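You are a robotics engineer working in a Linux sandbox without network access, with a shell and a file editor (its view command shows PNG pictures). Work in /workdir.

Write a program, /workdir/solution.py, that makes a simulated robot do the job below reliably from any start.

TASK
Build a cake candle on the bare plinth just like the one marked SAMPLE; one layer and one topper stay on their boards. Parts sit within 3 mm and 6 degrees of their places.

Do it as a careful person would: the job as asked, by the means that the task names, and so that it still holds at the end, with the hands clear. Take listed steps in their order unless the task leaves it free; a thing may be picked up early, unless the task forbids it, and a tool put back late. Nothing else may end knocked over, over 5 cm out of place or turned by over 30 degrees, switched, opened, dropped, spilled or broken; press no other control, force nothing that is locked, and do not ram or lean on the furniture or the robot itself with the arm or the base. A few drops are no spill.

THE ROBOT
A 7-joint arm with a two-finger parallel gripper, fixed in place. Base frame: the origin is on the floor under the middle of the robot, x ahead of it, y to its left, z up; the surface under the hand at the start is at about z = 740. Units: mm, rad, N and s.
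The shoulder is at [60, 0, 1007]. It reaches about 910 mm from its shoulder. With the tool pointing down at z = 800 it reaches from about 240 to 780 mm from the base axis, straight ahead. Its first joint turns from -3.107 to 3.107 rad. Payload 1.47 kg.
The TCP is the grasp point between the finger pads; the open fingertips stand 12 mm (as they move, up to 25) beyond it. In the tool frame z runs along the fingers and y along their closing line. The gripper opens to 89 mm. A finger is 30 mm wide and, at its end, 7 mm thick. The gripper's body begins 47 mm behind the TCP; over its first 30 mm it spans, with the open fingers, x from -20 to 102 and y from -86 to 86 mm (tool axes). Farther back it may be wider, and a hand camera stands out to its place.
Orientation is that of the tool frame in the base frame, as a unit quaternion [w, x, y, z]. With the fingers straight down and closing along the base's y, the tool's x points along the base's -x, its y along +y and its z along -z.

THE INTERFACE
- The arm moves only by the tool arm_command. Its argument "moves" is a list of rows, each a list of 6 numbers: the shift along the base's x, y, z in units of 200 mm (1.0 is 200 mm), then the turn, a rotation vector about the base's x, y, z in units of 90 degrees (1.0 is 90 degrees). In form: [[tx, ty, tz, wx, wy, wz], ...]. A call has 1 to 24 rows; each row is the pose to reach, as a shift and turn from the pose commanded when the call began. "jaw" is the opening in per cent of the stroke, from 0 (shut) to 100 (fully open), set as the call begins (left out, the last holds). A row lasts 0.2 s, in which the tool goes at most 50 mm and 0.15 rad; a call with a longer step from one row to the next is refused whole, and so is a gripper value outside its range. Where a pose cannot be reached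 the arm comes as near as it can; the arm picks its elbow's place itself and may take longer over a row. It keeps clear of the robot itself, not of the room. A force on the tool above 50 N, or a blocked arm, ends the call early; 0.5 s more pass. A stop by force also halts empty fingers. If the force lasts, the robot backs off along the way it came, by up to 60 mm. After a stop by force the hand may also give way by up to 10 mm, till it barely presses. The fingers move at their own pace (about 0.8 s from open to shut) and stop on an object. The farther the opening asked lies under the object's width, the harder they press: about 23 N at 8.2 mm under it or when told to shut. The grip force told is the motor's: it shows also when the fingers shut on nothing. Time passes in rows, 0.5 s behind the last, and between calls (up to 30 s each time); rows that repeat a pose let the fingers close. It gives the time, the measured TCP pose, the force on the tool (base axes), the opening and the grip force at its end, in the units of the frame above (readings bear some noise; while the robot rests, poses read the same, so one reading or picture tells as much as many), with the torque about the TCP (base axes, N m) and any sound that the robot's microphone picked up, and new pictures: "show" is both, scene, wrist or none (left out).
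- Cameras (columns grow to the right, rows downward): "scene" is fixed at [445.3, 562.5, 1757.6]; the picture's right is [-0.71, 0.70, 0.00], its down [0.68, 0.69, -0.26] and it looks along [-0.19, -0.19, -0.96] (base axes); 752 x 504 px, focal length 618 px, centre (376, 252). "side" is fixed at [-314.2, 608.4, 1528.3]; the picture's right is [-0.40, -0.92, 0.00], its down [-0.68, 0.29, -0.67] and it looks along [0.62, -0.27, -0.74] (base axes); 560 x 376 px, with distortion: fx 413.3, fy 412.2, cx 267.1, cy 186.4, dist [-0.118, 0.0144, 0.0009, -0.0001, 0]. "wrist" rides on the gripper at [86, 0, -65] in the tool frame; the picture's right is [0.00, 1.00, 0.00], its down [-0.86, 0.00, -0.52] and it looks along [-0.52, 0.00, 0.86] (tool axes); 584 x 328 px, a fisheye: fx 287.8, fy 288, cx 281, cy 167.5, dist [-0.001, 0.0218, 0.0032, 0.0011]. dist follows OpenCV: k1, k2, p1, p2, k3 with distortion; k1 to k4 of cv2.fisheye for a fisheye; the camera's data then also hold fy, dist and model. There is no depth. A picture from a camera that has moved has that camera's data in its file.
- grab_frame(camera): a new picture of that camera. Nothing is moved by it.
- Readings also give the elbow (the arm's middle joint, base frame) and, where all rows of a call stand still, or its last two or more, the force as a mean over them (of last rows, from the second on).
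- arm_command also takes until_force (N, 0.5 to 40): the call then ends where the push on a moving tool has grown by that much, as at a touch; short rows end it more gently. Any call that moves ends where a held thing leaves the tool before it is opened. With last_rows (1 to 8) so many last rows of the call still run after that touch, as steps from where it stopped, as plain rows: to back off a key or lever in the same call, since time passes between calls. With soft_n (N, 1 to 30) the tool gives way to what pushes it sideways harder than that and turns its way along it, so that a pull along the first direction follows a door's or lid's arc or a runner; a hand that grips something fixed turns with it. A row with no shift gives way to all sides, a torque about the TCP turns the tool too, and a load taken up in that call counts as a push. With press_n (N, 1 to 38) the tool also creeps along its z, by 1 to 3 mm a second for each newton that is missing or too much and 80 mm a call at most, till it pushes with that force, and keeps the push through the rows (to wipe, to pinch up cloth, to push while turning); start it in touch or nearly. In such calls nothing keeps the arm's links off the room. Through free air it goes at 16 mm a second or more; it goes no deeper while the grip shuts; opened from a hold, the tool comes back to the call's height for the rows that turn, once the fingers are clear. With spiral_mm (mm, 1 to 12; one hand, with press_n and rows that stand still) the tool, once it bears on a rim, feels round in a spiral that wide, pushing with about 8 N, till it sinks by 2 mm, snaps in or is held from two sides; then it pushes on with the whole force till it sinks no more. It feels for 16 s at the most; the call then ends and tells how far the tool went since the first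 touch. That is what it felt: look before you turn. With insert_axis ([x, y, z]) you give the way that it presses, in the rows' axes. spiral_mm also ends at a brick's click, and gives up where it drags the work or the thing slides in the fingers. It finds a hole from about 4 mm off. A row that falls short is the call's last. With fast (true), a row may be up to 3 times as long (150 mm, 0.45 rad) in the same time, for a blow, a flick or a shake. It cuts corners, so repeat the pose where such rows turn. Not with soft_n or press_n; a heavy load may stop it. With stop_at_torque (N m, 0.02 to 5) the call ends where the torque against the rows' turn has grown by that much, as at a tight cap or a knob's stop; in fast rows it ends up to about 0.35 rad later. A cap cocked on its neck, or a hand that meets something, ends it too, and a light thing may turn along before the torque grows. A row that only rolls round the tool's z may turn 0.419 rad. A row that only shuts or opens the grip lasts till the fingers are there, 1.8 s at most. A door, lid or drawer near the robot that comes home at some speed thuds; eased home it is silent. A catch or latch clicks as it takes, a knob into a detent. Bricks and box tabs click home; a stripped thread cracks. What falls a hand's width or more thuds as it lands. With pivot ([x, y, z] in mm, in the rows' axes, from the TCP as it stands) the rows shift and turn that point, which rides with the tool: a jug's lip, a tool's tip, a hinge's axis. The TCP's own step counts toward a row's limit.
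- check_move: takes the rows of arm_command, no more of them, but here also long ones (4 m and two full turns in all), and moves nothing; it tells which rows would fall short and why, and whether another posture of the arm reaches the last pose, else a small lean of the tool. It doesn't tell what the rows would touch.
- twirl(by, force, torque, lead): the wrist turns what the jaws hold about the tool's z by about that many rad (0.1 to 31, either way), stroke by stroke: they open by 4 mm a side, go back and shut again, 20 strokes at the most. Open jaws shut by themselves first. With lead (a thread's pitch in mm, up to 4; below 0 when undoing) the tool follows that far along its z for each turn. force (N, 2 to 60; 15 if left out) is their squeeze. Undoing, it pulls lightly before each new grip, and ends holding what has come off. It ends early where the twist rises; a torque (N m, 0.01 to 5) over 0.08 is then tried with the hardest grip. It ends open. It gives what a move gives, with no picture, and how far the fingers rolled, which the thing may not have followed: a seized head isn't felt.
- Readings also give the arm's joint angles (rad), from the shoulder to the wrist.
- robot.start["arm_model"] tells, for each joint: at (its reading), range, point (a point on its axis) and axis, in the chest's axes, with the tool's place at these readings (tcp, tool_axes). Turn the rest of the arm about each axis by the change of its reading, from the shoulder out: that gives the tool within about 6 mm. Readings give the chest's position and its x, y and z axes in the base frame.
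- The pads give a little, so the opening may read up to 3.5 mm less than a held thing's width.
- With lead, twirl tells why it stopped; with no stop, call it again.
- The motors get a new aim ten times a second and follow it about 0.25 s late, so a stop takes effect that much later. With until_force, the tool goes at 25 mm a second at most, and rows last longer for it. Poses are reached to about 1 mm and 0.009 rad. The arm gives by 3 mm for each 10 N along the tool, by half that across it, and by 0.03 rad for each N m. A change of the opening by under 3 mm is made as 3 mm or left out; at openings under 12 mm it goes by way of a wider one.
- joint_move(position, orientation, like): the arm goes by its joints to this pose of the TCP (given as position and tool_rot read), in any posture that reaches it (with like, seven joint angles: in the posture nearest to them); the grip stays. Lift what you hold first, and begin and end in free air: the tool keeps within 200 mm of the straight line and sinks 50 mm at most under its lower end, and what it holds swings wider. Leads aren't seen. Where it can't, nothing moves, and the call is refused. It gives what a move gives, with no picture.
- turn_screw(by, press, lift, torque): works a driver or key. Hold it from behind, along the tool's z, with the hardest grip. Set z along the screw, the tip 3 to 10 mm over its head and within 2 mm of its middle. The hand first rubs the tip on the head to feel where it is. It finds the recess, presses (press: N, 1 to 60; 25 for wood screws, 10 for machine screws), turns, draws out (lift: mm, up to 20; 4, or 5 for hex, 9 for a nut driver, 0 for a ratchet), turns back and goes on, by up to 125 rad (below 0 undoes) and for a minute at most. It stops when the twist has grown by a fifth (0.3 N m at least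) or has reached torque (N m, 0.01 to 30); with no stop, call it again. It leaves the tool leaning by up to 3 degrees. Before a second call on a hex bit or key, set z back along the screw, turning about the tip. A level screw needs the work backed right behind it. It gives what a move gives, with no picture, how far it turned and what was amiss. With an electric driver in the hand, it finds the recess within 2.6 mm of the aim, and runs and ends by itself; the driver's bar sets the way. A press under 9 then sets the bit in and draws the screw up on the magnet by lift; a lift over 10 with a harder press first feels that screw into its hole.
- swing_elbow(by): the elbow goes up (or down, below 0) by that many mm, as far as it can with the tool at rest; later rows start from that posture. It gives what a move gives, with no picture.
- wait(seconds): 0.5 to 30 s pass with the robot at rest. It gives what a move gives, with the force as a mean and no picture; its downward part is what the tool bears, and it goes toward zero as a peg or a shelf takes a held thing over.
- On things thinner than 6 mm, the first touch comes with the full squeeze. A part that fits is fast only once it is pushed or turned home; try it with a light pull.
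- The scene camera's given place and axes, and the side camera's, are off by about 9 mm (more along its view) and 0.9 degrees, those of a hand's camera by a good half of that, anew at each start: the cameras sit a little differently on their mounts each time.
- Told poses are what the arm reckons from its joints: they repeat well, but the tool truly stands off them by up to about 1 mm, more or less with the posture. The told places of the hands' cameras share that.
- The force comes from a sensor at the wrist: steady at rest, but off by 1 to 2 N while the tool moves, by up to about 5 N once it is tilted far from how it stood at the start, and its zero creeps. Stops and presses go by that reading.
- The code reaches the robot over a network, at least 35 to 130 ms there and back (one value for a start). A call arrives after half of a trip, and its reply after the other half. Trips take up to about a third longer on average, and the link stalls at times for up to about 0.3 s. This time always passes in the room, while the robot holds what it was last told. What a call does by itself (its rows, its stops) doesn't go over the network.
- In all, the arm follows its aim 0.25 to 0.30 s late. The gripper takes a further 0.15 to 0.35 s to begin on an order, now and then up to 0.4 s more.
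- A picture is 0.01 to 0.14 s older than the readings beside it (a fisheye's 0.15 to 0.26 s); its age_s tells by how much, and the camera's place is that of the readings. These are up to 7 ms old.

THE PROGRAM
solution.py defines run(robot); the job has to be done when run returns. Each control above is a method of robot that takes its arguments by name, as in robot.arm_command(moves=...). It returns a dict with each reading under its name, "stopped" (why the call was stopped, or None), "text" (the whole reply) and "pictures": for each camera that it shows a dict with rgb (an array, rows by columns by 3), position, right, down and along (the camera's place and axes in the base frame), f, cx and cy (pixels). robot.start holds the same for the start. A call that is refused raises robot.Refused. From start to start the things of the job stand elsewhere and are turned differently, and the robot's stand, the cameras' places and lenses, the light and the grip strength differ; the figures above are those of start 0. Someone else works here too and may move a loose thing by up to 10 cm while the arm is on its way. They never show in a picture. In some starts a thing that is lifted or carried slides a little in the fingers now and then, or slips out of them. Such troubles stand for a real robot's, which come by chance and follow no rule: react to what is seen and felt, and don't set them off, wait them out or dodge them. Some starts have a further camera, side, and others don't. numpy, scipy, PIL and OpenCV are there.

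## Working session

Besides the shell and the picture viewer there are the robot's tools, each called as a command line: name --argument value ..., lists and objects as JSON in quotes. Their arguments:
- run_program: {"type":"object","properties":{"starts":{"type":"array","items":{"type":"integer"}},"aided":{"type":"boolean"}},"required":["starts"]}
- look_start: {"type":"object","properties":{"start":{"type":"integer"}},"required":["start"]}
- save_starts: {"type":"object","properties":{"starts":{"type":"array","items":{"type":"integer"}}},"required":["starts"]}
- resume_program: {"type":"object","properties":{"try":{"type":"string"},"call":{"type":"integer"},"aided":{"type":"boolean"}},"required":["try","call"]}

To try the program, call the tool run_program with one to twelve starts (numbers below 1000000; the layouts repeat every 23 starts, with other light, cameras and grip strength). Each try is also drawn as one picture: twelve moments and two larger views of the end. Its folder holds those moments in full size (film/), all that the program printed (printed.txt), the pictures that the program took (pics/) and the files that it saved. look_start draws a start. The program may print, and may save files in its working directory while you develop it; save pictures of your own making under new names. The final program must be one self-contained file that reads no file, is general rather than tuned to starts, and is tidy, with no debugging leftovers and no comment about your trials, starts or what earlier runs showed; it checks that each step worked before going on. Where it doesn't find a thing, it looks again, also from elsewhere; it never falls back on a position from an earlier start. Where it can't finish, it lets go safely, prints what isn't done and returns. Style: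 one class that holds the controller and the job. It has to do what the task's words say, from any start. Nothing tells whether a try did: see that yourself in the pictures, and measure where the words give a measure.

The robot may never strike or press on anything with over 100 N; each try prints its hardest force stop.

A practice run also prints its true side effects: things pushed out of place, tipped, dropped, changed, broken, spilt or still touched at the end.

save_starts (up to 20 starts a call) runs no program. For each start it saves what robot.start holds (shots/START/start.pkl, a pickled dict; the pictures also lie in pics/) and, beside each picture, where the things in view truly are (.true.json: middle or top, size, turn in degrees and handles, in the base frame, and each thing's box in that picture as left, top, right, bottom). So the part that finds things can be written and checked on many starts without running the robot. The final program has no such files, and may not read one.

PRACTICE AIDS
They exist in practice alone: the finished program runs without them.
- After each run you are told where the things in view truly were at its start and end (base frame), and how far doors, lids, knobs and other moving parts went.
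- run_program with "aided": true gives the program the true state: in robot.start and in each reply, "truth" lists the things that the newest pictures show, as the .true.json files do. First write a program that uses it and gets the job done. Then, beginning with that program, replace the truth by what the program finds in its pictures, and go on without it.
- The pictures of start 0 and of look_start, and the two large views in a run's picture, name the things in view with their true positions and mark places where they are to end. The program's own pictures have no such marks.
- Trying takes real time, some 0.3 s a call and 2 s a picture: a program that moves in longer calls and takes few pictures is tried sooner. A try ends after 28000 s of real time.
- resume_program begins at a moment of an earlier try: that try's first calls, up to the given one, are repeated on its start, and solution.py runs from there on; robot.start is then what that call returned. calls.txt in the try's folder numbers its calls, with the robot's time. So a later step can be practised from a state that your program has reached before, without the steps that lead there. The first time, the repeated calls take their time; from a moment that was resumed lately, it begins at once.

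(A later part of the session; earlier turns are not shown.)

```bash
cd /workdir && cat src/s2.py src/s3.py src/s4.py
```

```text
    # ---------------------------------------------------------------- the wrist camera

    def photograph(self):
        """A view whose pixels hold the logarithms of brightness, red/green and blue/green."""
        picture = self.robot.grab_frame(camera="wrist")["pictures"]["wrist"]
        light = np.log(cv2.GaussianBlur(np.float32(picture["rgb"]), (0, 0), 0.5) + 4)
        red, green, blue = light.transpose(2, 0, 1)
        image = np.dstack([light.mean(2), red - green, blue - green])
        # The camera's axes are told more finely than the tool's.
        tool = pose(camera_pose(picture)[:3, :3] @ self.told_mount[:3, :3].T, self.tool[:3, 3])
        return Record(tool=tool, opening=self.state["gripper_width"], image=image)

    def project(self, view, points):
        local = apply(np.linalg.inv(view.tool @ self.mount), points)
        radius = np.hypot(local[..., 0], local[..., 1]) + 1e-9
        angle = np.arctan2(radius, local[..., 2])
        bent = angle * np.polyval([*self.lens["dist"][::-1], 1], angle ** 2) / radius
        focal, centre = (self.lens["f"], self.lens["fy"]), (self.lens["cx"], self.lens["cy"])
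        return local[..., :2] * bent[..., None] * focal + centre

    def pixel_colours(self, view, pixels):
        """The colours of these pixels, relative to the table's; NaN where unseen."""
        rows = np.float32(pixels).reshape(len(pixels), -1, 2)
        seen = cv2.remap(view.image, rows, None, cv2.INTER_LINEAR, borderValue=(np.nan,) * 3)
        return seen.reshape(*pixels.shape[:-1], 3) - self.table_colour

    def colours(self, view, points):
        return self.pixel_colours(view, self.project(view, points))

    def eye(self, view):
        return apply(view.tool, self.mount[:3, 3])

    def rays(self, view, pixels):
        """The camera's place and the unit directions of these pixels."""
        focal, centre = (self.lens["f"], self.lens["fy"]), (self.lens["cx"], self.lens["cy"])
        plane = (pixels - centre) / focal
        angle = bent = np.linalg.norm(plane, axis=-1, keepdims=True) + 1e-9
        for _ in range(6):
            angle = bent / np.polyval([*self.lens["dist"][::-1], 1], angle ** 2)
        local = np.concatenate([plane * np.sin(angle) / bent, np.cos(angle)], -1)
        camera = view.tool @ self.mount
        return camera[:3, 3], local @ camera[:3, :3].T

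    def ground_points(self, view, pixels, height):
        eye, rays = self.rays(view, pixels)
        return eye + rays * (height - eye[2]) / rays[..., 2:]

    def without(self, view, *things, fingers=True):
        """A copy of a view in which the fingers and these convex clouds of points are unseen."""
        image, clouds = view.image.copy(), list(things)
        if fingers:
            for low, high in hand_boxes(view.opening)[FINGERS]:
                clouds.append(apply(view.tool, box_points(low - 8, high + 8, 12)))
        for cloud in clouds:
            outline = cv2.convexHull(np.int32(self.project(view, cloud).round()))
            cv2.fillConvexPoly(image, outline, (np.nan,) * 3)
        return Record(tool=view.tool, opening=view.opening, image=image)

    def look(self, eye, target, bearing=None):
        """Photographs the target's points from `eye`, or from as near to it as the arm can."""
        bearing = self.bearing(eye) if bearing is None else bearing
        inward, size = -direction(self.bearing(eye)), np.array(self.lens["rgb"].shape[1::-1])
        swings = sorted(np.arange(-5, 6) * 0.5, key=abs)
        for back, swing, less in itertools.product(range(0, 250, 50), swings, (0.0, 0.2, 0.4)):
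            way = np.mean(target, 0) - eye - back * inward
            pitch = CAMERA_DOWN + np.arctan2(way @ direction(bearing + swing), -way[2])
            goal = hand_axes(bearing + swing, np.clip(pitch, -0.15, 0.6) - less)
            goal = self.raised(shift(*eye + back * inward - apply(goal, self.mount[:3, 3])) @ goal)
            pixels = self.project(Record(tool=goal), target)
            if np.all((20 < pixels) & (pixels < size - (20, 60))) and self.solve(goal) is not None:
                self.travel(goal, STROKE if self.held is None else None)
                return self.photograph()
        raise Setback("a viewpoint is out of reach")

    # ---------------------------------------------------------------- plinths and boards

    def mosaic(self, views, height):
        """A map of the views at one height: its points and their colours, rows along x."""
        eyes = np.array([self.eye(view) for view in views])
        low, high = eyes.min(0) - 300, eyes.max(0) + 300
        points = grid(np.arange(low[0], high[0], MAP_STEP), np.arange(low[1], high[1], MAP_STEP),
                      [height])[:, :, 0]
        colours = np.full(points.shape, np.nan, np.float32)
        nearest = np.full(points.shape[:2], np.inf)
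        for view, eye in zip(views, eyes):
            seen = self.colours(self.without(view), points)
            distance = np.linalg.norm(points - eye, axis=-1)
            better = (distance < nearest) & np.isfinite(seen[..., 0])
            colours[better], nearest[better] = seen[better], distance[better]
        return points, colours

    @staticmethod
    def find_slab(points, evidence, size, border):
        """The rectangle with the most evidence along its inside edge and the least outside."""
        reach = np.arange(-1, 1.001, MAP_STEP / 200) * 200
        cells, best = grid(reach, reach, [0])[:, :, 0], (-np.inf, None)
        for yaw in np.radians(np.arange(0, 180, 4)):
            out = (np.abs(apply(turn(z=-yaw), cells)) - size / 2)[..., :2].max(-1)
            inside, around = (-border < out) & (out < 0), (0 < out) & (out < 14)
            kernel = np.float32(inside / inside.sum() - around / around.sum())
            score = cv2.filter2D(np.float32(evidence), -1, kernel, borderType=cv2.BORDER_CONSTANT)
            if score.max() > best[0]:
                best = score.max(), shift(*points.reshape(-1, 3)[score.argmax()]) @ turn(z=yaw)
        return best

    def find_plinth(self, views):
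        """The rough pose of the bare plinth's top: a whole rectangle of grey speckle."""
        points, colours = self.mosaic(views, self.table + PLINTH[2])
        light = np.nan_to_num(colours[..., 0])
        speckle = np.sqrt(np.abs(cv2.cornerMinEigenVal(light, 3)))
        grey = (np.linalg.norm(colours[..., 1:], axis=-1) < 0.15) & (light > -1.0)
        evidence = np.clip(speckle / 0.04 - 0.6, 0, 1) * grey
        return self.find_slab(points, evidence, PLINTH, 40)

    def texture(self, view, frame, size, step):
        """The view's fine pattern of brightness on the xy plane of a frame; zero where unseen."""
        axes = [np.arange(-side / 2, side / 2 + 0.01, step) for side in size]
        light = self.colours(view, apply(frame, grid(*axes, [0])[:, :, 0]))[..., 0]
        seen = np.isfinite(light)

        def blurred(radius):
            total = cv2.GaussianBlur(np.nan_to_num(light), (0, 0), radius / step)
            return total / (cv2.GaussianBlur(np.float32(seen), (0, 0), radius / step) + 1e-6)

        return np.where(seen, blurred(0.6) - blurred(3.0), 0)

    def match_granite(self, views, top, slack):
        """Pixels at which pairs of views show the same spots of the plinth's top."""
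        step, half, size = 0.5, 20, np.array([240, 150])
        slack, matches = int(slack / step), []
        maps = [self.texture(self.without(view), top, size, step) for view in views]
        spots = grid(np.arange(-66, 67, 22), (-22, 0, 22)).reshape(-1, 2)
        for first, second in itertools.combinations(range(len(views)), 2):
            pairs = []
            for spot in spots:
                row, column = np.int32((spot + size / 2) / step)
                patch, area = (maps[index][row - r:row + r + 1, column - r:column + r + 1]
                               for index, r in ((first, half), (second, half + slack)))
                score = cv2.matchTemplate(area, patch, cv2.TM_CCOEFF_NORMED)
                found = peak(score)
                if patch.all() and score.max() > 0.6 and found is not None:
                    pairs.append([[*spot, 0], [*(spot + (found - slack) * step), 0]])
            if len(pairs) >= 4:
                points = apply(top, pairs)
                matches.append([(views[index], self.project(views[index], points[:, side]))
                                for side, index in enumerate((first, second))])
        return matches

    def calibrate(self, views, top):
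        """Finds the camera's mount and the height at which all views of the granite agree."""
        def disagreement(change, mount, matches):
            self.mount = mount @ shift(*change[:3]) @ turn(*change[3:6] / 100)
            spots = [[self.ground_points(view, pixels, top[2, 3] + change[6])
                      for view, pixels in match] for match in matches]
            return np.concatenate([(first - second)[:, :2].ravel() for first, second in spots])

        for slack in (26, 4, 2):
            mount, matches = self.mount, self.match_granite(views, top, slack)
            if len(matches) < len(views):
                return None
            fit = optimize.least_squares(disagreement, np.zeros(7), loss="cauchy",
                                         f_scale=slack / 8, args=(mount, matches))
            error = np.median(np.abs(disagreement(fit.x, mount, matches)))
            top = shift(z=fit.x[6]) @ top
        self.dbg = error, len(matches)
        return top if error < 0.8 else None

    def find_wicks(self, views, top):
        """The exact pose of the plinth's top, from its two cream wicks over the grey stone."""
        heights = np.arange(20, WICK_LENGTH - 5, 6)
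        for slack, step in ((24, 1.0), (7, 0.35)):
            span, feet = np.arange(-slack, slack + 0.01, step), []
            for along in WICKS:
                points = apply(top, grid(span + along, span, heights))
                cream = [-self.colours(view, points)[..., 2] for view in views]
                votes = np.nan_to_num(np.clip(cream, 0.02, 0.1)).mean((0, 3))
                votes = cv2.GaussianBlur(votes, (0, 0), 1.5 / step)
                if peak(votes) is None or votes.max() < 0.045:
                    return None
                feet.append(apply(top, [*(peak(votes) * step - slack + (along, 0)), 0]))
            line = feet[1] - feet[0]
            top = shift(*np.mean(feet, 0)) @ turn(z=np.arctan2(line[1], line[0]))
        self.dbg += np.linalg.norm(line), votes.max()
        return top if abs(np.linalg.norm(line) - np.ptp(WICKS)) < 1.5 else None

    # ---------------------------------------------------------------- parts

    def sightings(self, kind, view, height):
        """The key points of all that looks like a kind of part, as if they lay at this height."""
        step, eye = 1.25, self.eye(view)
        reach = max(1.15 * (eye[2] - height), 280)
        span = np.arange(-reach, reach, step)
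        points = grid(eye[0] + span, eye[1] + span, [height])[:, :, 0]
        colours = self.colours(view, points)
        alike = likeness(colours, kind)
        if kind in LAYERS:
            light = np.nan_to_num(colours[..., 0])
            around = [ring_mean(light, 6, 10, step, side) for side in circle(4)[:, :2]]
            score = (np.min(around, 0) - ring_mean(light, 0, 4, step)) * 2.5
            score *= ring_mean(alike, 6, 14, step) > 0.4
        else:
            score = ring_mean(alike, 0, 8, step) - ring_mean(alike, 19, 24, step)
        tops = (score > 0.35) & (score == ndimage.maximum_filter(score, 15))
        spots = points[tops][np.argsort(-score[tops])][:30]
        if kind not in LAYERS:
            return list(spots[:, None])
        pairs = [np.array(pair) for pair in itertools.combinations(spots, 2)]
        scores = np.array([self.layer_score(kind, view, *pair) for pair in pairs])
        return [pairs[index] for index in np.argsort(-scores) if scores[index] > 0.75]

    def layer_score(self, kind, view, first, second):
        """The share of a layer's face that has an even wax colour, were these its wick holes."""
        line = (second - first) / np.ptp(WICKS)
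        if abs(np.linalg.norm(line) - 1) > 0.2:
            return 0
        top = pose(np.c_[line, np.cross(UP, line), UP], (first + second) / 2)
        spots = grid(np.linspace(-60, 60, 21), (-19, -14, -9, 9, 14, 19), [0])
        face = self.colours(view, apply(top, spots))[:, :, 0]
        tint = np.median(np.nan_to_num(face[..., 1:]), (0, 1))
        if min(LAYERS + ("wood",), key=lambda k: np.linalg.norm(tint - COLOURS[k][1:])) != kind:
            return 0
        even = np.abs(np.diff(face[..., 0], axis=0)).max(1) < 0.15
        return np.mean(likeness(face, kind) > 0.4) * (3 + even.mean()) / 4

    def silhouette(self, kind, view, middle):
        """The pixels round a point that have a topper's colour rather than its surroundings'."""
        scale = self.lens["f"] / np.linalg.norm(middle - self.eye(view))
        span = np.arange(-27, 27, 0.25)
        cells = grid(span, span)
        pixels = self.project(view, middle) + cells * scale
        tints, own = self.pixel_colours(view, pixels)[..., 1:], np.array(COLOURS[kind][1:])
        limit, off = max(np.linalg.norm(own) / 2, 0.14), np.linalg.norm(tints - own, axis=-1)
        mask = off < limit
        ring = self.project(view, middle) + circle(24)[:, :2] * 24 * scale
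        for ground in self.pixel_colours(view, ring)[:, 1:]:
            if np.linalg.norm(ground - own) > limit / 2:
                mask &= off < 2 * np.linalg.norm(tints - ground, axis=-1)
        brush = cv2.getStructuringElement(cv2.MORPH_ELLIPSE, (11, 11))
        labels, _ = ndimage.label(cv2.morphologyEx(np.uint8(mask), cv2.MORPH_OPEN, brush))
        near = labels[np.linalg.norm(cells, axis=-1) < 10]
        return pixels[np.isin(labels, near[near > 0])]

    def topper_edges(self, kind, view, frame, extents):
        """A topper's outermost points, their directions, and how far its silhouette is off."""
        points = shape(kind)
        points = apply(frame, points[points[:, 2] >= 0] if tilt(frame) < 0.6 else points)
        reach = self.project(view, points) @ OUTWARD.T
        offsets = extents - reach.max(0)
        blur = np.clip(np.median(offsets), -1.2, 1.2)
        return points[reach.argmax(0)], OUTWARD, offsets - blur, np.ones(len(OUTWARD))

    def layer_edges(self, kind, view, frame, reach):
        """Points on a layer's outline and hole rims, their normals, and the edges seen nearby."""
        edges = [((x * 68, y, 11.5), (x, 0, 0)) for x in (-1, 1) for y in range(-14, 15, 4)]
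        edges += [((x, y * 25, 11.5), (0, y, 0)) for y in (-1, 1) for x in range(-56, 57, 7)]
        edges += [(hole + 4.5 * out, -out) for hole in key_points(kind) for out in circle(20)]
        points, outward = np.transpose(edges, (1, 0, 2))
        eye = apply(np.linalg.inv(frame), self.eye(view))
        points[(((eye - points) * outward).sum(1) > 0) & (points[:, 2] < LAYER[2]), 2] = 0.5
        pixels, along, out = (self.project(view, apply(frame, points + way))
                              for way in (0, np.cross(UP, outward), outward))
        normals = (along - pixels)[:, ::-1] * (1, -1)
        normals *= np.sign(((out - pixels) * normals).sum(1, keepdims=True))
        normals /= np.linalg.norm(normals, axis=1, keepdims=True)
        steps = np.linspace(-reach, reach, 25)[:, None]
        wax, inner, outer = (self.pixel_colours(view, pixels[:, None] + normals[:, None] * way)
                             for way in (steps - 2.5, steps - 0.8, steps + 0.8))
        change = np.linalg.norm((np.exp(outer - wax) - np.exp(inner - wax)) * (1, 2, 2), axis=-1)
        strength = change * likeness(wax, kind)
        weights = np.nan_to_num(strength * np.exp(-(steps.T / reach) ** 2)) ** 4 + 1e-15
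        offsets = weights @ steps[:, 0] / weights.sum(1)
        return apply(frame, points), normals, offsets, np.tanh(strength.max(1) / 0.1)

    def fit(self, kind, views, frame, motions, extents=None):
        """Moves a part's pose onto its edges in the views; gives the pose and the fit's quality.

        The motions are rows of shifts along, and turns about, the axes of the part's frame.
        """
        middle = key_points(kind).mean(0)
        motions = motions / np.repeat([1, np.ptp(shape(kind)[:, 0]) / 2], 3)
        if kind not in LAYERS and extents is None:
            extents = self.extents(kind, views, apply(frame, middle))

        def moved(by):
            return frame @ shift(*middle + by[:3]) @ turn(*by[3:]) @ shift(*-middle)

        for reach in np.geomspace(6, 2, 7):
            rows = []
            nudges = [moved(motion / 10) @ np.linalg.inv(frame) for motion in motions]
            for index, view in enumerate(views):
                points, normals, *seen = (
                    self.layer_edges(kind, view, frame, reach) if kind in LAYERS
                    else self.topper_edges(kind, view, frame, extents[index]))
                flow = self.project(view, np.array([apply(nudge, points) for nudge in nudges]))
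                slopes = 10 * ((flow - self.project(view, points)) * normals).sum(-1).T
                rows.append(np.column_stack([slopes, *seen]))
            rows = np.concatenate(rows)
            known = rows[np.isfinite(rows).all(1)]
            slopes, offsets, strength = known[:, :-2], known[:, -2], known[:, -1]
            change = np.zeros(len(motions))
            for _ in range(3):
                miss = offsets - slopes @ change
                weighted = slopes.T * strength ** 2 / (1 + (miss * 2.5 / reach) ** 2)
                change = np.linalg.solve(weighted @ slopes + 0.1 * np.eye(len(change)),
                                         weighted @ offsets)
            frame = moved(change @ motions)
        self.miss = miss
        return frame, np.sum(strength / (1 + miss ** 2)) / max(len(known), len(rows) / 2)

    def extents(self, kind, views, middle):
        """How far a topper's silhouette reaches in all directions of each view."""
        masks = [self.silhouette(kind, view, middle) for view in views]
        return [(mask @ OUTWARD.T).max(0) if len(mask) else np.nan for mask in masks]

    def triangulate(self, views, points):
        """Where the lines from the views' cameras through their points meet."""
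        eyes = np.array([self.eye(view) for view in views])
        rays = points - eyes
        across = np.eye(3) - np.einsum("ni,nj->nij", rays, rays / (rays ** 2).sum(1)[:, None])
        return np.linalg.solve(across.sum(0), np.einsum("nij,nj->i", across, eyes))

    def measure_layer(self, kind, views, sightings):
        """A layer's pose, flat or aslant, from its holes in each view; and the fit's quality."""
        way = np.diff(sightings[0], axis=0)
        pairs = [pair[::1 if np.vdot(np.diff(pair, axis=0), way) > 0 else -1] for pair in sightings]
        holes = np.array([self.triangulate(views, hole) for hole in np.swapaxes(pairs, 0, 1)])
        x, y, z = holes[1] - holes[0]
        top = shift(*holes.mean(0)) @ turn(z=np.arctan2(y, x))
        flat = self.fit(kind, views, top @ shift(z=-LAYER[2]), MOTIONS[[0, 1, 2, 5]])
        top = top @ turn(y=-np.arctan2(z, np.hypot(x, y)))
        aslant = max((self.fit(kind, views, top @ turn(x=roll) @ shift(z=-LAYER[2]), MOTIONS)
                      for roll in np.arange(-4, 5) * 0.25), key=lambda fit: fit[1])
        self.dbg = round(flat[1], 2), round(aslant[1], 2), round(np.degrees(tilt(aslant[0])))
        return aslant if aslant[1] > flat[1] + 0.04 and tilt(aslant[0]) > 0.06 else flat

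    def measure_topper(self, part, views, sightings):
        """A topper's pose, upright or fallen, from its middle in each view; and the quality."""
        kind, middle = part.kind, self.triangulate(views, np.concatenate(sightings))
        extents = self.extents(kind, views, middle)
        yaws = heading(self.plinth) + np.arange(8) * np.pi / 4

        def best(rest, yaws, turns):
            rest = turn(x=np.radians(rest)) @ shift(*-key_points(kind)[0])
            motions = np.r_[MOTIONS[:3], [[0, 0, 0, *rest[2, :3]]] * turns or np.zeros((0, 6))]
            return max((self.fit(kind, views, shift(*middle) @ turn(z=yaw) @ rest, motions, extents)
                        for yaw in yaws), key=lambda fit: fit[1])

        upright = best(0, yaws[:4], True) if kind == "heart" else best(0, yaws[:1], False)
        fallen = max((best(rest, yaws, True) for rest in RESTING_TILTS[kind]), key=lambda f: f[1])
        leaning = self.fit(kind, views, fallen[0], MOTIONS, extents)
        self.dbg = [(round(q, 2), round(np.degrees(tilt(f)))) for f, q in (upright, fallen, leaning)]
        credit = 0.2 if tilt(part.pose) < 0.1 and gap(part.pose, upright[0]) < 3 else 0.06
        rival = max(fallen[1], leaning[1] - 0.15)
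        if upright[1] + credit > rival and self.can_stand(part, upright[0]):
            return upright
        return leaning if leaning[1] > fallen[1] + 0.15 else fallen

    def can_stand(self, part, frame):
        """Whether a topper may be upright there: on the ground, or with its peg in a hole."""
        ground = self.table
        if part.kind in PEGGED and part.kind in self.homes:
            holes = [self.plinth @ shift(along, 0, LAYER_COUNT * LAYER[2]) for along in PEG_HOLES]
            if any(gap(frame, hole) < 8 for hole in (self.homes[part.kind], *holes)):
                return True
            ground = self.relief(0, [part], wicks=False)(frame[:3, 3])
        return apply(frame, shape(part.kind))[:, 2].min() > ground - 5
```

```bash
cd /workdir && cat src/s5.py src/s6.py
```

```text
    # ---------------------------------------------------------------- the scene

    def find_boards(self, points, colours):
        """The poses of the two wooden boards in a map, at the middle of their undersides."""
        wood, boards = likeness(colours, "wood") > 0.4, []
        for _ in range(2):
            score, top = self.find_slab(points, wood, BOARD, 14)
            if score > 0.45:
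                boards.append(shift(*top[:2, 3], self.table) @ turn(z=heading(top)))
            wood &= (np.abs(apply(np.linalg.inv(top), points)) > BOARD / 2 + 10).any(-1)
        return boards

    @staticmethod
    def find_bare_table(points, colours):
        """A search tree of the places in a map that have nothing but table round them."""
        plain = (np.linalg.norm(colours[..., 1:], axis=-1) < 0.06) & (colours[..., 0] > -0.6)
        room = ndimage.distance_transform_edt(ndimage.median_filter(plain, 5)) * MAP_STEP
        return spatial.cKDTree(points[room > 20][:, :2])

    def find_sample(self, views):
        """The top face's pose and the pegged toppers of a finished cake, or None."""
        height = self.table + PLINTH[2] + LAYER_COUNT * LAYER[2]
        seen = [(kind, points[0]) for view in views for kind in PEGGED
                for points in self.sightings(kind, view, height + 11)[:3]]
        length, best = np.ptp(PEG_HOLES), (7, None)
        for (first_kind, first), (last_kind, last) in itertools.combinations(seen, 2):
            x, y, _ = last - first
            for kind, middle in seen if abs(np.hypot(x, y) - length) < best[0] else ():
                error = np.hypot(np.hypot(x, y) - length, np.linalg.norm(middle - (first + last) / 2))
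                if error < best[0] and len({kind, first_kind, last_kind}) == 3:
                    top = shift(*middle[:2], height) @ turn(z=np.arctan2(y, x))
                    best = error, (top, [kind, first_kind, last_kind])
        return best[1]

    def read_stripes(self, view, top):
        """The kinds of a cake's layers from the bottom up, read off its side; None if unclear."""
        _, aside, above = apply(np.linalg.inv(top), self.eye(view))
        side = np.sign(aside) * LAYER[1] / 2
        levels = (np.arange(LAYER_COUNT) + 0.5 - LAYER_COUNT) * LAYER[2]
        known, readings = np.array([COLOURS[kind][1:] for kind in LAYERS]), []
        for lift in range(-5, 6):
            face = grid(np.linspace(-45, 45, 19), [side], levels + lift)[:, 0]
            tints = np.median(np.nan_to_num(self.colours(view, apply(top, face))), 0)[:, None, 1:]
            errors = np.linalg.norm(tints - known, axis=-1)
            rows, columns = optimize.linear_sum_assignment(errors ** 2)
            readings.append((errors[rows, columns].mean(), [LAYERS[index] for index in columns]))
        error, kinds = min(readings)
        self.dbg = round(error, 3)
        return kinds if error < 0.08 and abs(aside) > above / 2 else None

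    def find_parts(self, kind, views):
        """The loose parts of one kind on and around the boards, with their rough poses."""
        clouds = [apply(board, slab(BOARD)) for board in self.boards] + self.cake_clouds()
        area = outline(np.concatenate(clouds))
        height = self.table + BOARD[2] + key_points(kind)[0, 2]
        seen = [(np.linalg.norm(points.mean(0) - self.eye(view)), points) for view in views
                for points in self.sightings(kind, view, height)[:1 if kind in LAYERS else 4]
                if distance_to(area, points) < 130]
        groups = []
        for _, points in sorted(seen, key=lambda sighting: sighting[0]):
            near = [group for group in groups if np.linalg.norm((group[0] - points).mean(0)) < 22]
            if near:
                near[0].append(points)
            else:
                groups.append([points])
        self.dbg2 += [(kind, [len(g) for g in groups])]
        parts = []
        for points, *_ in sorted(groups, key=len, reverse=True):
            x, y, _ = points[-1] - points[0]
            frame = shift(*points.mean(0) - key_points(kind).mean(0)) @ turn(z=np.arctan2(y, x))
            parts.append(Record(kind=kind, pose=frame, dropped=False))
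        return parts

    def track_plinth(self, views):
        """Finds the plinth again by the pattern of its granite; tells whether that worked."""
        def search(top, slack, yaws, step):
            pattern = cv2.resize(self.granite, None, fx=0.5 / step, fy=0.5 / step,
                                 interpolation=cv2.INTER_AREA)
            size, best = (np.array(pattern.shape) - 1) * step + 2 * slack, (0, None)
            for view, yaw in itertools.product(views, np.radians(yaws)):
                seen = np.clip(self.texture(view, top @ turn(z=yaw), size, step), -0.25, 0.25)
                score = cv2.matchTemplate(seen, pattern, cv2.TM_CCORR) / np.sum(pattern ** 2)
                if score.max() > best[0] and peak(score) is not None:
                    best = score.max(), top @ turn(z=yaw) @ shift(*peak(score) * step - slack)
            return best

        for slack, yaws in ((12, np.arange(-3, 3.1, 1.5)), (130, np.arange(-45, 45.1, 1.5))):
            _, top = search(self.plinth, slack, yaws, 1.0)
            score, top = search(top, 3, np.arange(-1, 1.1, 0.25), 0.5) if top is not None else (0, top)
            self.dbg = round(score, 3), slack
            if score > 0.1:
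                self.plinth = top
                return True
        return False

    def cake_clouds(self, wicks=True):
        """Convex clouds of points for the plinth, its wicks and the parts on it."""
        wick = slab(np.array([3, 3, WICK_LENGTH]))
        clouds = [slab(PLINTH, PLINTH[2])] + [wick + (along, 0, 0) for along in WICKS if wicks]
        clouds += [apply(step.seats[0], shape(step.kind)) for step in self.steps if step.done]
        return [apply(self.plinth, cloud) for cloud in clouds]

    def sample_clouds(self):
        cake = slab(LAYER * (1, 1, LAYER_COUNT) + (4, 4, 0))
        toppers = slab(np.array([LAYER[0], 28, WICK_LENGTH]))
        return [apply(self.sample, cloud) for cloud in (slab(PLINTH, PLINTH[2]), cake, toppers)]

    def relief(self, margin, ignored, wicks=True, reserved=()):
        """A function that gives the height of what stands within a margin of points' places."""
        clouds = [*self.cake_clouds(wicks), *self.sample_clouds(), *reserved]
        clouds += [apply(board, slab(BOARD)) for board in self.boards]
        clouds += [apply(part.pose, shape(part.kind)) for part in self.parts
                   if not any(part is other for other in ignored)]
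        heights, corner = np.full((2800, 2800), self.table, np.float32), self.shoulder[:2] - 1400
        for cloud in sorted(clouds, key=lambda cloud: cloud[:, 2].max()):
            rim = (outline(cloud) - corner + circle(12)[:, :2] * margin).reshape(-1, 2)
            cv2.fillConvexPoly(heights, np.int32(outline(rim).round()), cloud[:, 2].max())
        return lambda points: heights[tuple(np.int32(points[..., :2] - corner + 0.5).T[::-1])].T

    # ---------------------------------------------------------------- looking around

    def survey(self, wide):
        """Views straight down over the area that the room's fixed camera watches."""
        scene = self.robot.start["pictures"]["scene"]
        along = np.array(scene["along"])
        middle = self.bearing(scene["position"] + along * (self.table - scene["position"][2]) / along[2])
        radii, bearings = SURVEYS[wide]
        views = []
        for row, radius in enumerate(radii):
            for bearing in middle + np.array(bearings[::(-1) ** row]):
                spot = np.r_[self.shoulder[:2], self.table] + radius * direction(bearing)
                views.append(self.without(self.look(spot + 310 * UP, [spot])))
        return views

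    def study_plinth(self, survey):
        """Locates the bare plinth and calibrates the camera on it; tells whether that worked."""
        score, top = self.find_plinth(survey)
        if score < 0.35:
            return False
        centre, views = top[:3, 3], []
        for swing, back, aside, height in PLINTH_VIEWS:
            bearing = self.bearing(centre) + swing
            eye = centre + apply(turn(z=bearing), (back, aside, height))
            views.append(self.look(eye, [centre], bearing))
        top = self.calibrate(views + survey, top)
        self.plinth = None if top is None else self.find_wicks(views, top)
        if self.plinth is None:
            return False
        self.table = self.plinth[2, 3] - PLINTH[2]
        patterns = [self.texture(view, self.plinth, PLINTH[:2] - 8, 0.5) for view in views]
        self.granite = np.clip(np.median(patterns, 0), -0.25, 0.25)
        return True

    def study_sample(self):
        """Reads the sample from beside it, and lists the steps that copy it."""
        cake = apply(self.sample, slab(LAYER * (1, 1, LAYER_COUNT + 2)))
        near = -np.sign(self.sample[:3, 1] @ direction(self.bearing(self.sample[:3, 3])))
        for aside in near * np.array([150, 110, 190, -150]):
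            view = self.look(apply(self.sample, (0, aside, 230)), cake)
            seen = self.find_sample([view])
            layers = seen and self.read_stripes(view, seen[0])
            if layers:
                break
        else:
            raise Setback("the sample could not be read")
        top, toppers = seen
        way = 1 if top[:3, 0] @ self.plinth[:3, 0] > 0 else -1
        places = [(kind, 0, level) for level, kind in enumerate(layers)]
        places += [(kind, way * along, LAYER_COUNT) for kind, along in zip(toppers, PEG_HOLES)]
        places += [("swirl", along, LAYER_COUNT) for along in WICKS]
        self.steps = [Record(kind=kind, done=False,
                             seats=[shift(along, 0, level * LAYER[2]) @ spin for spin in spins(kind)])
                      for kind, along, level in places]
        print("The sample, from the bottom up:", ", ".join(layers + toppers))

    def take_stock(self, wanted=None):
        """Finds where everything stands; looks again from elsewhere while something is missing."""
        views = []
        for wide in (False, True):
            views += self.survey(wide)
            if self.granite is None:
                self.table_colour = np.nanmedian(
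                    [view.image[20:170:4, 100:-100:4] for view in views[3:]], (0, 1, 2))
            if not (self.study_plinth(views) if self.granite is None else self.track_plinth(views)):
                missing = "the plinth"
                continue
            others = [self.without(view, *self.cake_clouds()) for view in views]
            chart = self.mosaic(views, self.table + BOARD[2] / 2)
            boards, sample = self.find_boards(*chart), self.find_sample(others)
            if len(boards) < 2 or sample is None:
                missing = "the sample" if sample is None else "a board"
                continue
            self.boards, self.bare = boards, self.find_bare_table(*chart)
            self.sample = sample[0] @ shift(z=-LAYER_COUNT * LAYER[2])
            self.list_parts([self.without(view, np.concatenate(self.sample_clouds()))
                             for view in others])
            if wide or wanted is None or any(part.kind == wanted for part in self.parts):
                return
        raise Setback(f"{missing} was not found")

    def list_parts(self, views):
        """Renews the list of loose parts; those that the views don't show stay as last known."""
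        known, self.parts = self.parts, []
        for kind in LAYERS + PEGGED + ("swirl",):
            count = len(WICKS) if kind == "swirl" else 1
            count -= sum(step.done and step.kind == kind for step in self.steps)
            found = self.find_parts(kind, views)
            found += [part for part in known if part.kind == kind
                      and all(gap(part.pose, other.pose) > 22 for other in found)]
            self.parts += found[:count]

    def close_views(self, part):
        """Pairs of views from above a part's supposed place, each pair from other sides."""
        kind, keys = part.kind, apply(part.pose, key_points(part.kind))
        middle = keys.mean(0)
        for angle in self.bearing(middle) + self.setbacks + np.array([np.pi / 2, 0]):
            views = [self.look(middle + side * direction(angle) + 215 * UP, keys)
                     for side in (-70, 70)]
            if gap(part.pose, self.plinth) < 100 and not self.track_plinth(views):
                raise Setback("the plinth is no longer where it was")
            twins = [apply(self.plinth @ step.seats[0], shape(kind) * 1.2)
                     for step in self.steps if step.done and step.kind == kind]
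            yield [self.without(view, np.concatenate(self.sample_clouds()), *twins)
                   for view in views]

    def inspect(self, part):
        """Measures a part at or near its supposed place; tells whether it is there."""
        keys, fits = apply(part.pose, key_points(part.kind)), []
        for found in (self.measure(part, views, keys + rise * UP)
                      for views in self.close_views(part) for rise in (0, 35, 65, -35)):
            fits += found
            if any(quality > 0.7 or part.kind not in LAYERS for _, quality in fits):
                break
        if not fits:
            self.forget(part)
            return False
        part.pose = max(fits, key=lambda fit: fit[1] - gap(fit[0], part.pose) / 300)[0]
        part.dropped = False
        self.settle(part)
        return True

    def measure(self, part, views, keys):
        """The good fits of a part in two views, near to where its key points are supposed."""
        kind, middle, fits = part.kind, keys.mean(0), []
        count = 2 if kind in LAYERS else 4
        seen = [self.sightings(kind, view, middle[2])[:count] for view in views]
        pairs = [(keys, keys), *itertools.product(*seen)]
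        # Where just one view shows a layer's holes, their spacing tells how far away they are.
        for eye, sightings in zip(map(self.eye, views), seen):
            for holes in sightings if kind in LAYERS and not all(seen) else ():
                scale = np.ptp(WICKS) / np.linalg.norm(holes[1] - holes[0])
                pairs.append([eye + (holes - eye) * scale] * 2)
        for pair in pairs:
            centres = np.mean(pair, 1)
            if (np.linalg.norm(self.triangulate(views, centres) - middle) < 140
                    and np.linalg.norm(np.diff(centres, axis=0)) < 70):
                fits.append(self.measure_layer(kind, views, pair) if kind in LAYERS else
                            self.measure_topper(part, views, pair))
                self.note("measured", kind, round(fits[-1][1], 2), self.dbg, fits[-1][0][:3, 3].round(1))
        return [(frame, quality) for frame, quality in fits if quality > 0.55]

    def forget(self, part):
        self.parts = [other for other in self.parts if other is not part]

    def settle(self, part):
        """Corrects a part's measured height to that of the surface that it evidently rests on."""
        points = apply(part.pose, shape(part.kind))
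        ground = self.relief(0, [part], wicks=False)(points).max()
        levels = [points[:, 2].min()] + [part.pose[2, 3]] * bool(tilt(part.pose) < 0.01)
        error = min(np.subtract(levels, ground), key=abs)
        if abs(error) < 4.5:
            part.pose = shift(z=-error) @ part.pose

    def still_there(self, part):
        """Checks from close by that a part has not been moved since it was measured."""
        view = self.without(self.photograph())
        level = np.c_[part.pose[:2, :3], np.zeros((2, 3))]
        frame, quality = self.fit(part.kind, [view], part.pose, level)
        self.note("close", part.kind, round(quality, 2), (frame - part.pose)[:3, 3].round(1))
        return quality > 0.35 and gap(frame, part.pose) < 4
```

```bash
cd /workdir && cat src/s7.py src/s8.py
```

```text
    # ---------------------------------------------------------------- planning

    def headroom(self, ignored):
        """A function that tells how far a tool pose must rise to clear all but these parts."""
        reliefs = self.relief(1.5, ignored), self.relief(5, ignored)

        def lift(tool, openings, allowed=0.0):
            needed = 0.0
            for points, relief, spare in zip(hand_points(*openings), reliefs, (1.4, 4)):
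                points = apply(tool, points)
                needed = max(needed, (relief(points) - points[:, 2]).max() + spare)
                if needed > allowed:
                    return None
            return needed
        return lift

    def holds(self, part, lift, rough=False, risk=np.inf):
        """The ways to take a part up, the safest first; rough ones heed only where a topper is."""
        kind, frame = part.kind, part.pose
        if rough:
            cloud = apply(frame, shape(kind))
            foot = *np.mean(outline(cloud), (0, 1)), cloud[:, 2].min()
            kind, frame = "lump", pose(self.plinth[:3, :3], foot)
        frames, outward = frame @ spins(kind), hand_axes(self.bearing(frame[:3, 3]), 0)
        ways = [way[1:] for way in grips(kind) if way[0] < risk]
        for play, (width, grasp) in itertools.product((PICK_PLAY, RELEASE_PLAY), ways):
            openings = (width, width + play) + (NARROWEST_TOPPER,) * rough
            tools = [tool for tool in frames @ grasp if tool[2, 2] < -0.7 and abs(tool[2, 1]) < 0.6]
            tools.sort(key=lambda tool: turn_between(tool, outward) + 9 * abs(tool[2, 1])
                       + 9 * abs(tool[:3, 1] @ part.pose[:3, 2]))
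            for tool in tools:
                above = backed_off(tool, APPROACH)
                if (lift(tool, openings) is not None
                        and all(self.solve(way) is not None for way in (above, tool))):
                    yield Record(part=part, width=width, play=play, rough=rough, taken=tool,
                                 above=above, grasp=np.linalg.inv(part.pose) @ tool)
                    break

    def placing(self, hold, sites, start, lift):
        """The tool pose that leaves the part at one of the sites, and how far it then sinks."""
        kind, on_cake = hold.part.kind, gap(sites[0], self.plinth) < 85
        if kind in LAYERS:
            slide = 24 if on_cake else 3
        else:
            slide = 3 if on_cake and kind in PEGGED else 15
        goals = [goal for goal in sites @ hold.grasp if goal[2, 2] < 0.1 and abs(goal[2, 1]) < 0.6]
        goals.sort(key=lambda goal: turn_between(goal, start) + gap(goal, start) / 200)
        for goal in goals:
            rise = lift(goal, (hold.width, hold.width + RELEASE_PLAY), slide)
            if rise is not None:
                goal = shift(z=rise) @ goal
                if all(self.solve(way) is not None for way in (goal, self.raised(goal, hold))):
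                    return goal, rise
        return None

    def plan(self, part, sites, rough):
        """A hold by which the part can be both taken and left at one of the sites; or None."""
        lift = self.headroom([part])
        holds = self.holds(part, lift, rough) if sites else ()
        return next((hold for hold in holds if self.placing(hold, sites, hold.taken, lift)), None)

    def free_sites(self, part, attitudes, reserved):
        """Poses in which the part, in such an attitude and any heading, would rest in the open."""
        ground, around, *wider = (self.relief(margin, [part], reserved=reserved)
                                  for margin in (0, 22, 60, 110, 160))
        spots = [apply(board, grid(range(-60, 61, 20), range(-120, 121, 20), [0]).reshape(-1, 3))
                 for board in self.boards]
        spots = np.r_[np.concatenate(spots)[:, :2], np.unique((self.bare.data / 20).round() * 20, axis=0)]
        radii = np.linalg.norm(spots - self.shoulder[:2], axis=1)
        spots = spots[(380 < radii) & (radii < 660) & (around(spots) < ground(spots) + 1)
                      & (ground(spots) < self.table + BOARD[2] + 1)]
        costs = np.linalg.norm(spots - part.pose[:2, 3], axis=1)
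        costs += 2 * np.abs(np.linalg.norm(spots - self.shoulder[:2], axis=1) - 540)
        costs += 200 * sum(relief(spots) > ground(spots) + 1 for relief in wider)
        points, sites = shape(part.kind), []
        for spot in spots[costs.argsort()]:
            level, outward = ground(spot), direction(self.bearing(spot))
            for attitude, angle in itertools.product(attitudes, np.radians(range(0, 360, 30))):
                site = shift(*spot, level - apply(attitude, points)[:, 2].min()) @ turn(z=angle) @ attitude
                cloud = apply(site, points[::7] * 1.2)
                facing = part.kind in LAYERS or abs(site[2, 2]) > 0.7 or (
                    site[:3, 2] @ outward > -0.2 and wider[0](apply(site, 100 * UP)) < level + 15)
                known = level > self.table + 1 or self.bare.query(cloud[:, :2])[0].max() < 10
                if facing and known and around(cloud).max() - 1 < level < ground(cloud).min() + 1:
                    sites.append(site)
            if len(sites) > 50 * len(attitudes):
                break
        return sites

    @staticmethod
    def resting(flat, relief):
        """The pose in which a layer would come to rest if it were let down at this level one."""
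        spots = grid(np.linspace(-62, 62, 22), np.linspace(-21, 21, 11), [1]).reshape(-1, 3)
        along, across, height = optimize.linprog(
            UP, -spots, -relief(apply(flat, spots)), bounds=(None, None)).x
        return shift(z=height) @ flat @ turn(x=np.arctan(across), y=-np.arctan(along))

    def ways_out(self, part, movable):
        """The free shifts after which a layer could be gripped, the shortest first."""
        relief, lift = self.relief(1, [part, *movable]), self.headroom([part, *movable])
        points, table = apply(part.pose, shape(part.kind)[::3]), outline(self.bare.data)
        passable = np.maximum(self.relief(2, [part, *movable])(points), points[:, 2].min() + 3)
        flat = shift(*points.mean(0)[:2]) @ turn(z=heading(part.pose))

        def suits(way, risk):
            moved = Record(kind=part.kind, pose=self.resting(shift(*way) @ flat, relief))
            return (distance_to(table, [moved.pose[:3, 3]]) < 0 and tilt(moved.pose) < 0.35
                    and next(self.holds(moved, lift, risk=risk), None))

        guides = [heading(guide) for guide in (flat, self.plinth, self.sample, *self.boards)]
        outs = direction(np.add.outer(guides, np.arange(4) * np.pi / 2).ravel())
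        for risk, length, out in itertools.product((1.5, 3.6), range(15, 180, 10), outs):
            swept = points + np.arange(length, 0, -5)[:, None, None] * out
            if (np.all(relief(swept) <= passable)
                    and all(suits(out * (length - short), risk) for short in (0, 8))):
                yield out * length

    def shoves(self, part, way):
        """Poses from which the fingertips could shove a layer: set behind it, or pressed on it."""
        cloud, ahead = apply(part.pose, shape(part.kind)), way / np.linalg.norm(way)
        middle, lift = cloud.mean(0), self.headroom([part])
        spreads = 20 if abs(ahead @ part.pose[:3, 0]) > 0.7 else 60, 0
        for pressed, pitch, back, quarter in itertools.product(
                (False, True), np.arange(8) * 0.1, (15, 5, -5), range(4)):
            bearing, spread = np.arctan2(*ahead[1::-1]) + quarter * np.pi / 2, spreads[quarter % 2]
            edge = middle - back * direction(bearing)
            tool = shift(*edge) @ hand_axes(bearing, pitch) @ shift(15, 0, -fingertip(spread))
            if pressed:
                under = np.abs((cloud - edge) @ direction(bearing) - 15) < 15
                tools = [shift(z=cloud[under, 2].max() - edge[2]) @ tool]
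            else:
                hand = apply(tool, np.concatenate(hand_points(spread)))
                front = (hand[hand[:, 2] < cloud[:, 2].max() + 2] @ ahead).max()
                tool = shift(*ahead * ((cloud @ ahead).min() - front - 3)) @ tool
                tools = [shift(z=rise) @ tool for rise in (-2, 1)]
            for tool in tools:
                path = [shift(*way * share) @ tool for share in np.linspace(0, 1, 8)]
                if (all(lift(step, (spread,)) is not None for step in path)
                        and all(self.solve(end) is not None
                                for end in (shift(z=APPROACH) @ tool, tool, path[-1]))):
                    yield Record(tool=tool, spread=spread, pressed=pressed, way=way)

    # ---------------------------------------------------------------- handling

    def pick(self, part, sites, rough=False):
        """Takes a part up so that it can be left at one of the sites; False if there is no way."""
        hold = self.plan(part, sites, rough)
        if hold is None:
            return False
        self.note("pick", part.kind, hold.grasp[:3, 3].round(1), round(np.pi - tilt(hold.grasp), 2), "rough" * rough)
        self.travel(hold.above, hold.width + hold.play)
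        if not self.still_there(part):
            raise Setback(f"the {part.kind} part has been moved")
        if self.move(hold.taken, pace=8, until_force=TOUCH) > 3:
            raise Setback(f"something is in the way at the {part.kind} part")
        self.set_opening(0)
        if abs(self.state["gripper_width"] - hold.width) > (22 if rough else 4):
            self.set_opening(hold.width + hold.play)
            raise Setback(f"the {part.kind} part was not gripped properly")
        self.held, hold.reading = hold, self.state["gripper_width"]
        self.homes.setdefault(part.kind, part.pose)
        if self.move(hold.above, pace=20, settle=0) > 5:
            raise Setback(f"the {part.kind} part did not come free")
        return True

    def lower(self, goal, slide=0.0, force=TOUCH):
        """Lowers the held part till it touches; tells how far above the goal that was."""
        self.move(goal if slide else shift(z=-2) @ goal, pace=8, until_force=force)
        return self.tool[2, 3] - goal[2, 3]

    def release(self):
        hold, self.held = self.held, None
        self.set_opening(hold.width + RELEASE_PLAY)
        if abs(self.tool[2, 1]) > 0.1:
            self.move(backed_off(self.tool, 30), pace=15, settle=0)
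        self.rise()

    def thread(self, goal, slide):
        """Lowers a layer over the wicks; while it lands on their tips, tries places round about."""
        for aside in (np.zeros(3), *circle(6) * 2.5):
            aim = shift(*aside) @ goal
            self.travel(self.raised(aim))
            self.note("thread", aside.round(1), round(slide, 1))
            if any(self.lower(aim, slide, force) < 12 for force in (TOUCH, 2 * TOUCH)):
                return True
        return False

    def plug(self, goal, slide):
        """Lowers a topper into its hole or over its wick, feeling round for it if need be."""
        push, search, limit = (2, 3.5, 5.5) if self.held.part.kind in PEGGED else (12, 7, 12)
        self.travel(self.raised(goal))
        short = self.lower(goal, slide)
        self.note("lowered", self.held.part.kind, round(short, 1), round(slide, 1))
        if short > push:
            short = self.lower(goal, slide, 2 * TOUCH)
            self.note("pushed", round(short, 1))
        if short > search:
            self.command([self.tool] * 2, press_n=10, spiral_mm=5, insert_axis=[0, 0, -1])
            short = self.lower(pose(goal[:3, :3], [*self.tool[:2, 3], goal[2, 3]]), slide)
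            self.note("spiral", round(short, 1))
        return short < limit and np.linalg.norm((self.tool - goal)[:2, 3]) < 6.5

    def put_on_cake(self, seats):
        """Threads or plugs the held part into one of these seats, given in the plinth's frame."""
        def placing():
            sites = [self.plinth @ seat for seat in seats]
            found = self.placing(hold, sites, self.tool, self.headroom([hold.part]))
            if found is None:
                raise Setback(f"the {kind} part cannot be brought to its place")
            return found

        hold, kind = self.held, self.held.part.kind
        self.watch_plinth(placing()[0])
        goal, slide = placing()
        if not (self.thread if kind in LAYERS else self.plug)(goal, slide):
            raise Setback(f"the {kind} part did not go down to its seat")
        hold.part.pose = shift(z=-slide) @ goal @ np.linalg.inv(hold.grasp)
        self.release()

    def watch_plinth(self, goal):
        """Checks the plinth's place from beside the goal, where the held part doesn't hide it."""
        over = self.raised(goal)
        upright = hand_axes(heading(over @ turn(y=-np.pi / 4)), 0) if over[2, 2] > -0.85 else over
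        sides = [pose(upright[:3, :3], over[:3, 3] + side * upright[:3, 1]) for side in (-115, 115)]
        sample = outline(self.sample_clouds()[0])
        sides.sort(key=lambda side: gap(side, self.tool) + 150 * (distance_to(sample, [side[:3, 3]]) < 50))
        for beside in sides:
            self.travel(self.within_reach(self.raised(beside)))
            found = self.track_plinth([self.photograph()])
            self.note("plinth", self.dbg, self.plinth[:2, 3].round(1))
            if found:
                return
        raise Setback("the plinth is no longer where it was")

    def set_aside(self, part, reserved=()):
        """Moves a part into the open, upright or as near to that as can be; False if it can't."""
        choices = [([np.eye(4)], False)]
        if part.kind in LAYERS:
            choices.append(([turn(x=lean) for lean in (-0.97, 0.97)], False))
        else:
            if tilt(part.pose) > 2:
                choices += [(turn(x=lean) @ spins(part.kind), False) for lean in (np.pi / 2, 2.1)]
            choices.append(([pose(part.pose[:3, :3], (0, 0, 0))], True))
        here = apply(part.pose, shape(part.kind))
        for attitudes, rough in choices:
            sites = self.free_sites(part, attitudes, [*reserved, *[here] * rough])
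            if self.pick(part, sites, rough):
                break
        else:
            return False
        goal, slide = self.placing(self.held, sites, self.held.taken, self.headroom([part]))
        self.note("aside", part.kind, goal[:3, 3].round(), round(tilt(goal @ np.linalg.inv(self.held.grasp)), 2))
        self.travel(shift(z=20) @ goal)
        if self.lower(goal, slide) > 8:
            raise Setback(f"something is in the way of the {part.kind} part")
        part.pose = shift(z=-slide) @ goal @ np.linalg.inv(self.held.grasp)
        self.release()
        return True

    def needed(self, but):
        kinds = [step.kind for step in self.steps if not step.done]
        return [part for part in self.parts if part is not but and part.kind in kinds]

    def clear(self, cloud, part, depth=0):
        """Sets aside another needed part that lies in or beside this cloud, if there is one."""
        for other in self.needed(part):
            if distance_to(outline(cloud), apply(other.pose, shape(other.kind))) < 18:
                if self.inspect(other) and not self.set_aside(other, [cloud]):
                    self.make_room(other, depth + 1)
                return True
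        return False

    def make_room(self, part, depth=0):
        """Drags a layer that can't be gripped into the open, or moves what hems a part in."""
        cloud = apply(part.pose, shape(part.kind))
        if part.kind in LAYERS:
            shoves = (shove for way in self.ways_out(part, []) for shove in self.shoves(part, way))
            shove = next(shoves, None)
            if shove:
                return self.drag(part, shove)
            cloud = np.r_[cloud, cloud + next(self.ways_out(part, self.needed(part)), 0)]
        if depth > 2 or not self.clear(cloud, part, depth):
            raise Setback(f"the {part.kind} part cannot be gripped")

    def drag(self, part, shove):
        """Draws a layer along with the fingertips."""
        way, ahead = shove.way, shove.way / np.linalg.norm(shove.way)
        self.note("drag", part.kind, way.round(), round(np.pi - tilt(shove.tool), 2), shove.spread, "press" * shove.pressed, (shove.tool - part.pose)[:3, 3].round())
        self.travel(shift(z=APPROACH) @ shove.tool, shove.spread)
        if not self.still_there(part):
            raise Setback(f"the {part.kind} part has been moved")
        if self.move(shove.tool, pace=8, until_force=3) > 5:
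            raise Setback(f"something is in the way at the {part.kind} part")
        if shove.pressed:
            strokes = int(np.linalg.norm(way) / 30) + 1
            for stroke in [np.zeros(3)] + [way / strokes] * strokes:
                self.move(shift(*stroke) @ self.tool, pace=1.5, settle=3, press_n=TOUCH,
                          insert_axis=[0, 0, -1])
        else:
            self.move(shift(*way + 3 * ahead) @ shove.tool, pace=8, until_force=TOUCH)
        part.pose = shift(*(self.tool - shove.tool)[:2, 3]) @ part.pose
        self.move(shift(*15 * UP - 3 * ahead) @ self.tool, settle=0)

    def let_go(self):
        """Sets what the hand holds down, where it was taken if possible, and lifts the hand."""
        with contextlib.suppress(Setback):
            if self.held:
                self.travel(self.held.above)
        if self.held:
            way = (self.held.taken - self.held.above)[:3, 3]
            self.lower(shift(*way * (self.tool - self.held.taken)[2, 3] / -way[2]) @ self.tool)
            self.held.part.pose = self.tool @ np.linalg.inv(self.held.grasp)
            self.release()
        self.rise()

    # ---------------------------------------------------------------- the job

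    def is_seated(self, part, step):
        seat = self.plinth @ step.seats[0]
        x, y, z = apply(np.linalg.inv(seat), part.pose[:3, 3])
        turned = min(turn_between(seat @ spin, part.pose) for spin in spins(part.kind))
        self.note("seat", part.kind, np.round([x, y, z, np.degrees(turned)], 1))
        turned = turned if len(step.seats) == 2 else tilt(part.pose)
        return np.hypot(x, y) < PLACE_ERROR and abs(z) < PLACE_ERROR and turned < TURN_ERROR

    def advance(self, part, step):
        """Brings a part to its seat, or else into a state from which that will be easier."""
        choices = [step.seats]
        fallen = tilt(part.pose) > 0.6
        if fallen and part.kind in PEGGED:
            taken = [other.seats[0][0, 3] for other in self.steps[LAYER_COUNT:] if other.done]
            choices.append([shift(along, 0, LAYER_COUNT * LAYER[2]) @ spin
                            for along in PEG_HOLES if along not in taken for spin in spins("swirl")])
        for seats in choices:
            if self.pick(part, [self.plinth @ seat for seat in seats]):
                return self.put_on_cake(seats)
        if not self.set_aside(part):
            self.make_room(part)

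    def fetch(self, kind):
        """The nearest loose part of a kind, freshly measured."""
        for part in self.parts:
            if part.dropped and part.kind != kind:
                self.inspect(part)
        for place in ("as last seen", "anywhere", "on the cake"):
            if place == "anywhere":
                self.take_stock(kind)
            elif place == "on the cake":
                self.parts.append(Record(kind=kind, pose=shift(z=20) @ self.plinth, dropped=True))
            parts = [part for part in self.parts if part.kind == kind]
            for part in sorted(parts, key=lambda part: gap(part.pose, self.tool)):
                if self.inspect(part):
                    return part
        raise Setback(f"the {kind} part was not found")

    def work_on(self, step):
        """One round of looking and handling; tells whether the step's part is seen in its seat."""
        part = self.fetch(step.kind)
        if self.is_seated(part, step):
            self.forget(part)
            step.done = True
        elif not self.clear(apply(self.plinth, slab(LAYER)), part):
            self.advance(part, step)
        return step.done

    def prepare(self):
        self.take_stock()
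        self.study_sample()
        return True

    def persist(self, task, tries):
        """Repeats a task till it reports success; tells how many rounds that took, 0 if in vain.

        After every second setback, the whole scene is looked over afresh.
        """
        self.setbacks, stale = 0, False
        for rounds in range(1, tries + 1):
            try:
                self.let_go()
                if stale and self.steps:
                    self.take_stock()
                stale = False
                if task():
                    return rounds
            except (Setback, self.robot.Refused, np.linalg.LinAlgError) as setback:
                print(f"Setback: {setback}.")
                self.setbacks += 1
                stale = self.setbacks % 2 == 0
        return 0

    def assemble(self):
        """Does the steps in order; then goes over the toppers that later trouble may have upset."""
        doubted = []
        for index, step in enumerate(self.steps):
            rounds = self.persist(functools.partial(self.work_on, step), TRIES)
            if not rounds:
                return
            if rounds > 2:
                doubted = self.steps[LAYER_COUNT:index]
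        for step in doubted:
            step.done, seat = False, self.plinth @ step.seats[0]
            self.parts.append(Record(kind=step.kind, pose=seat, dropped=False))
            self.persist(functools.partial(self.work_on, step), TRIES)

    def build(self):
        if self.persist(self.prepare, 3):
            self.assemble()
        self.persist(lambda: True, 3)
        left = [step.kind for step in self.steps if not step.done]
        if not self.steps:
            print("Not done: the sample was not read, so nothing was built.")
        elif left:
            print(f"Not done: these parts are not in place: {', '.join(left)}.")
        else:
            print("The cake candle is finished.")

    def note(self, *words):
        pass


def run(robot):
    CakeBuilder(robot).build()
```

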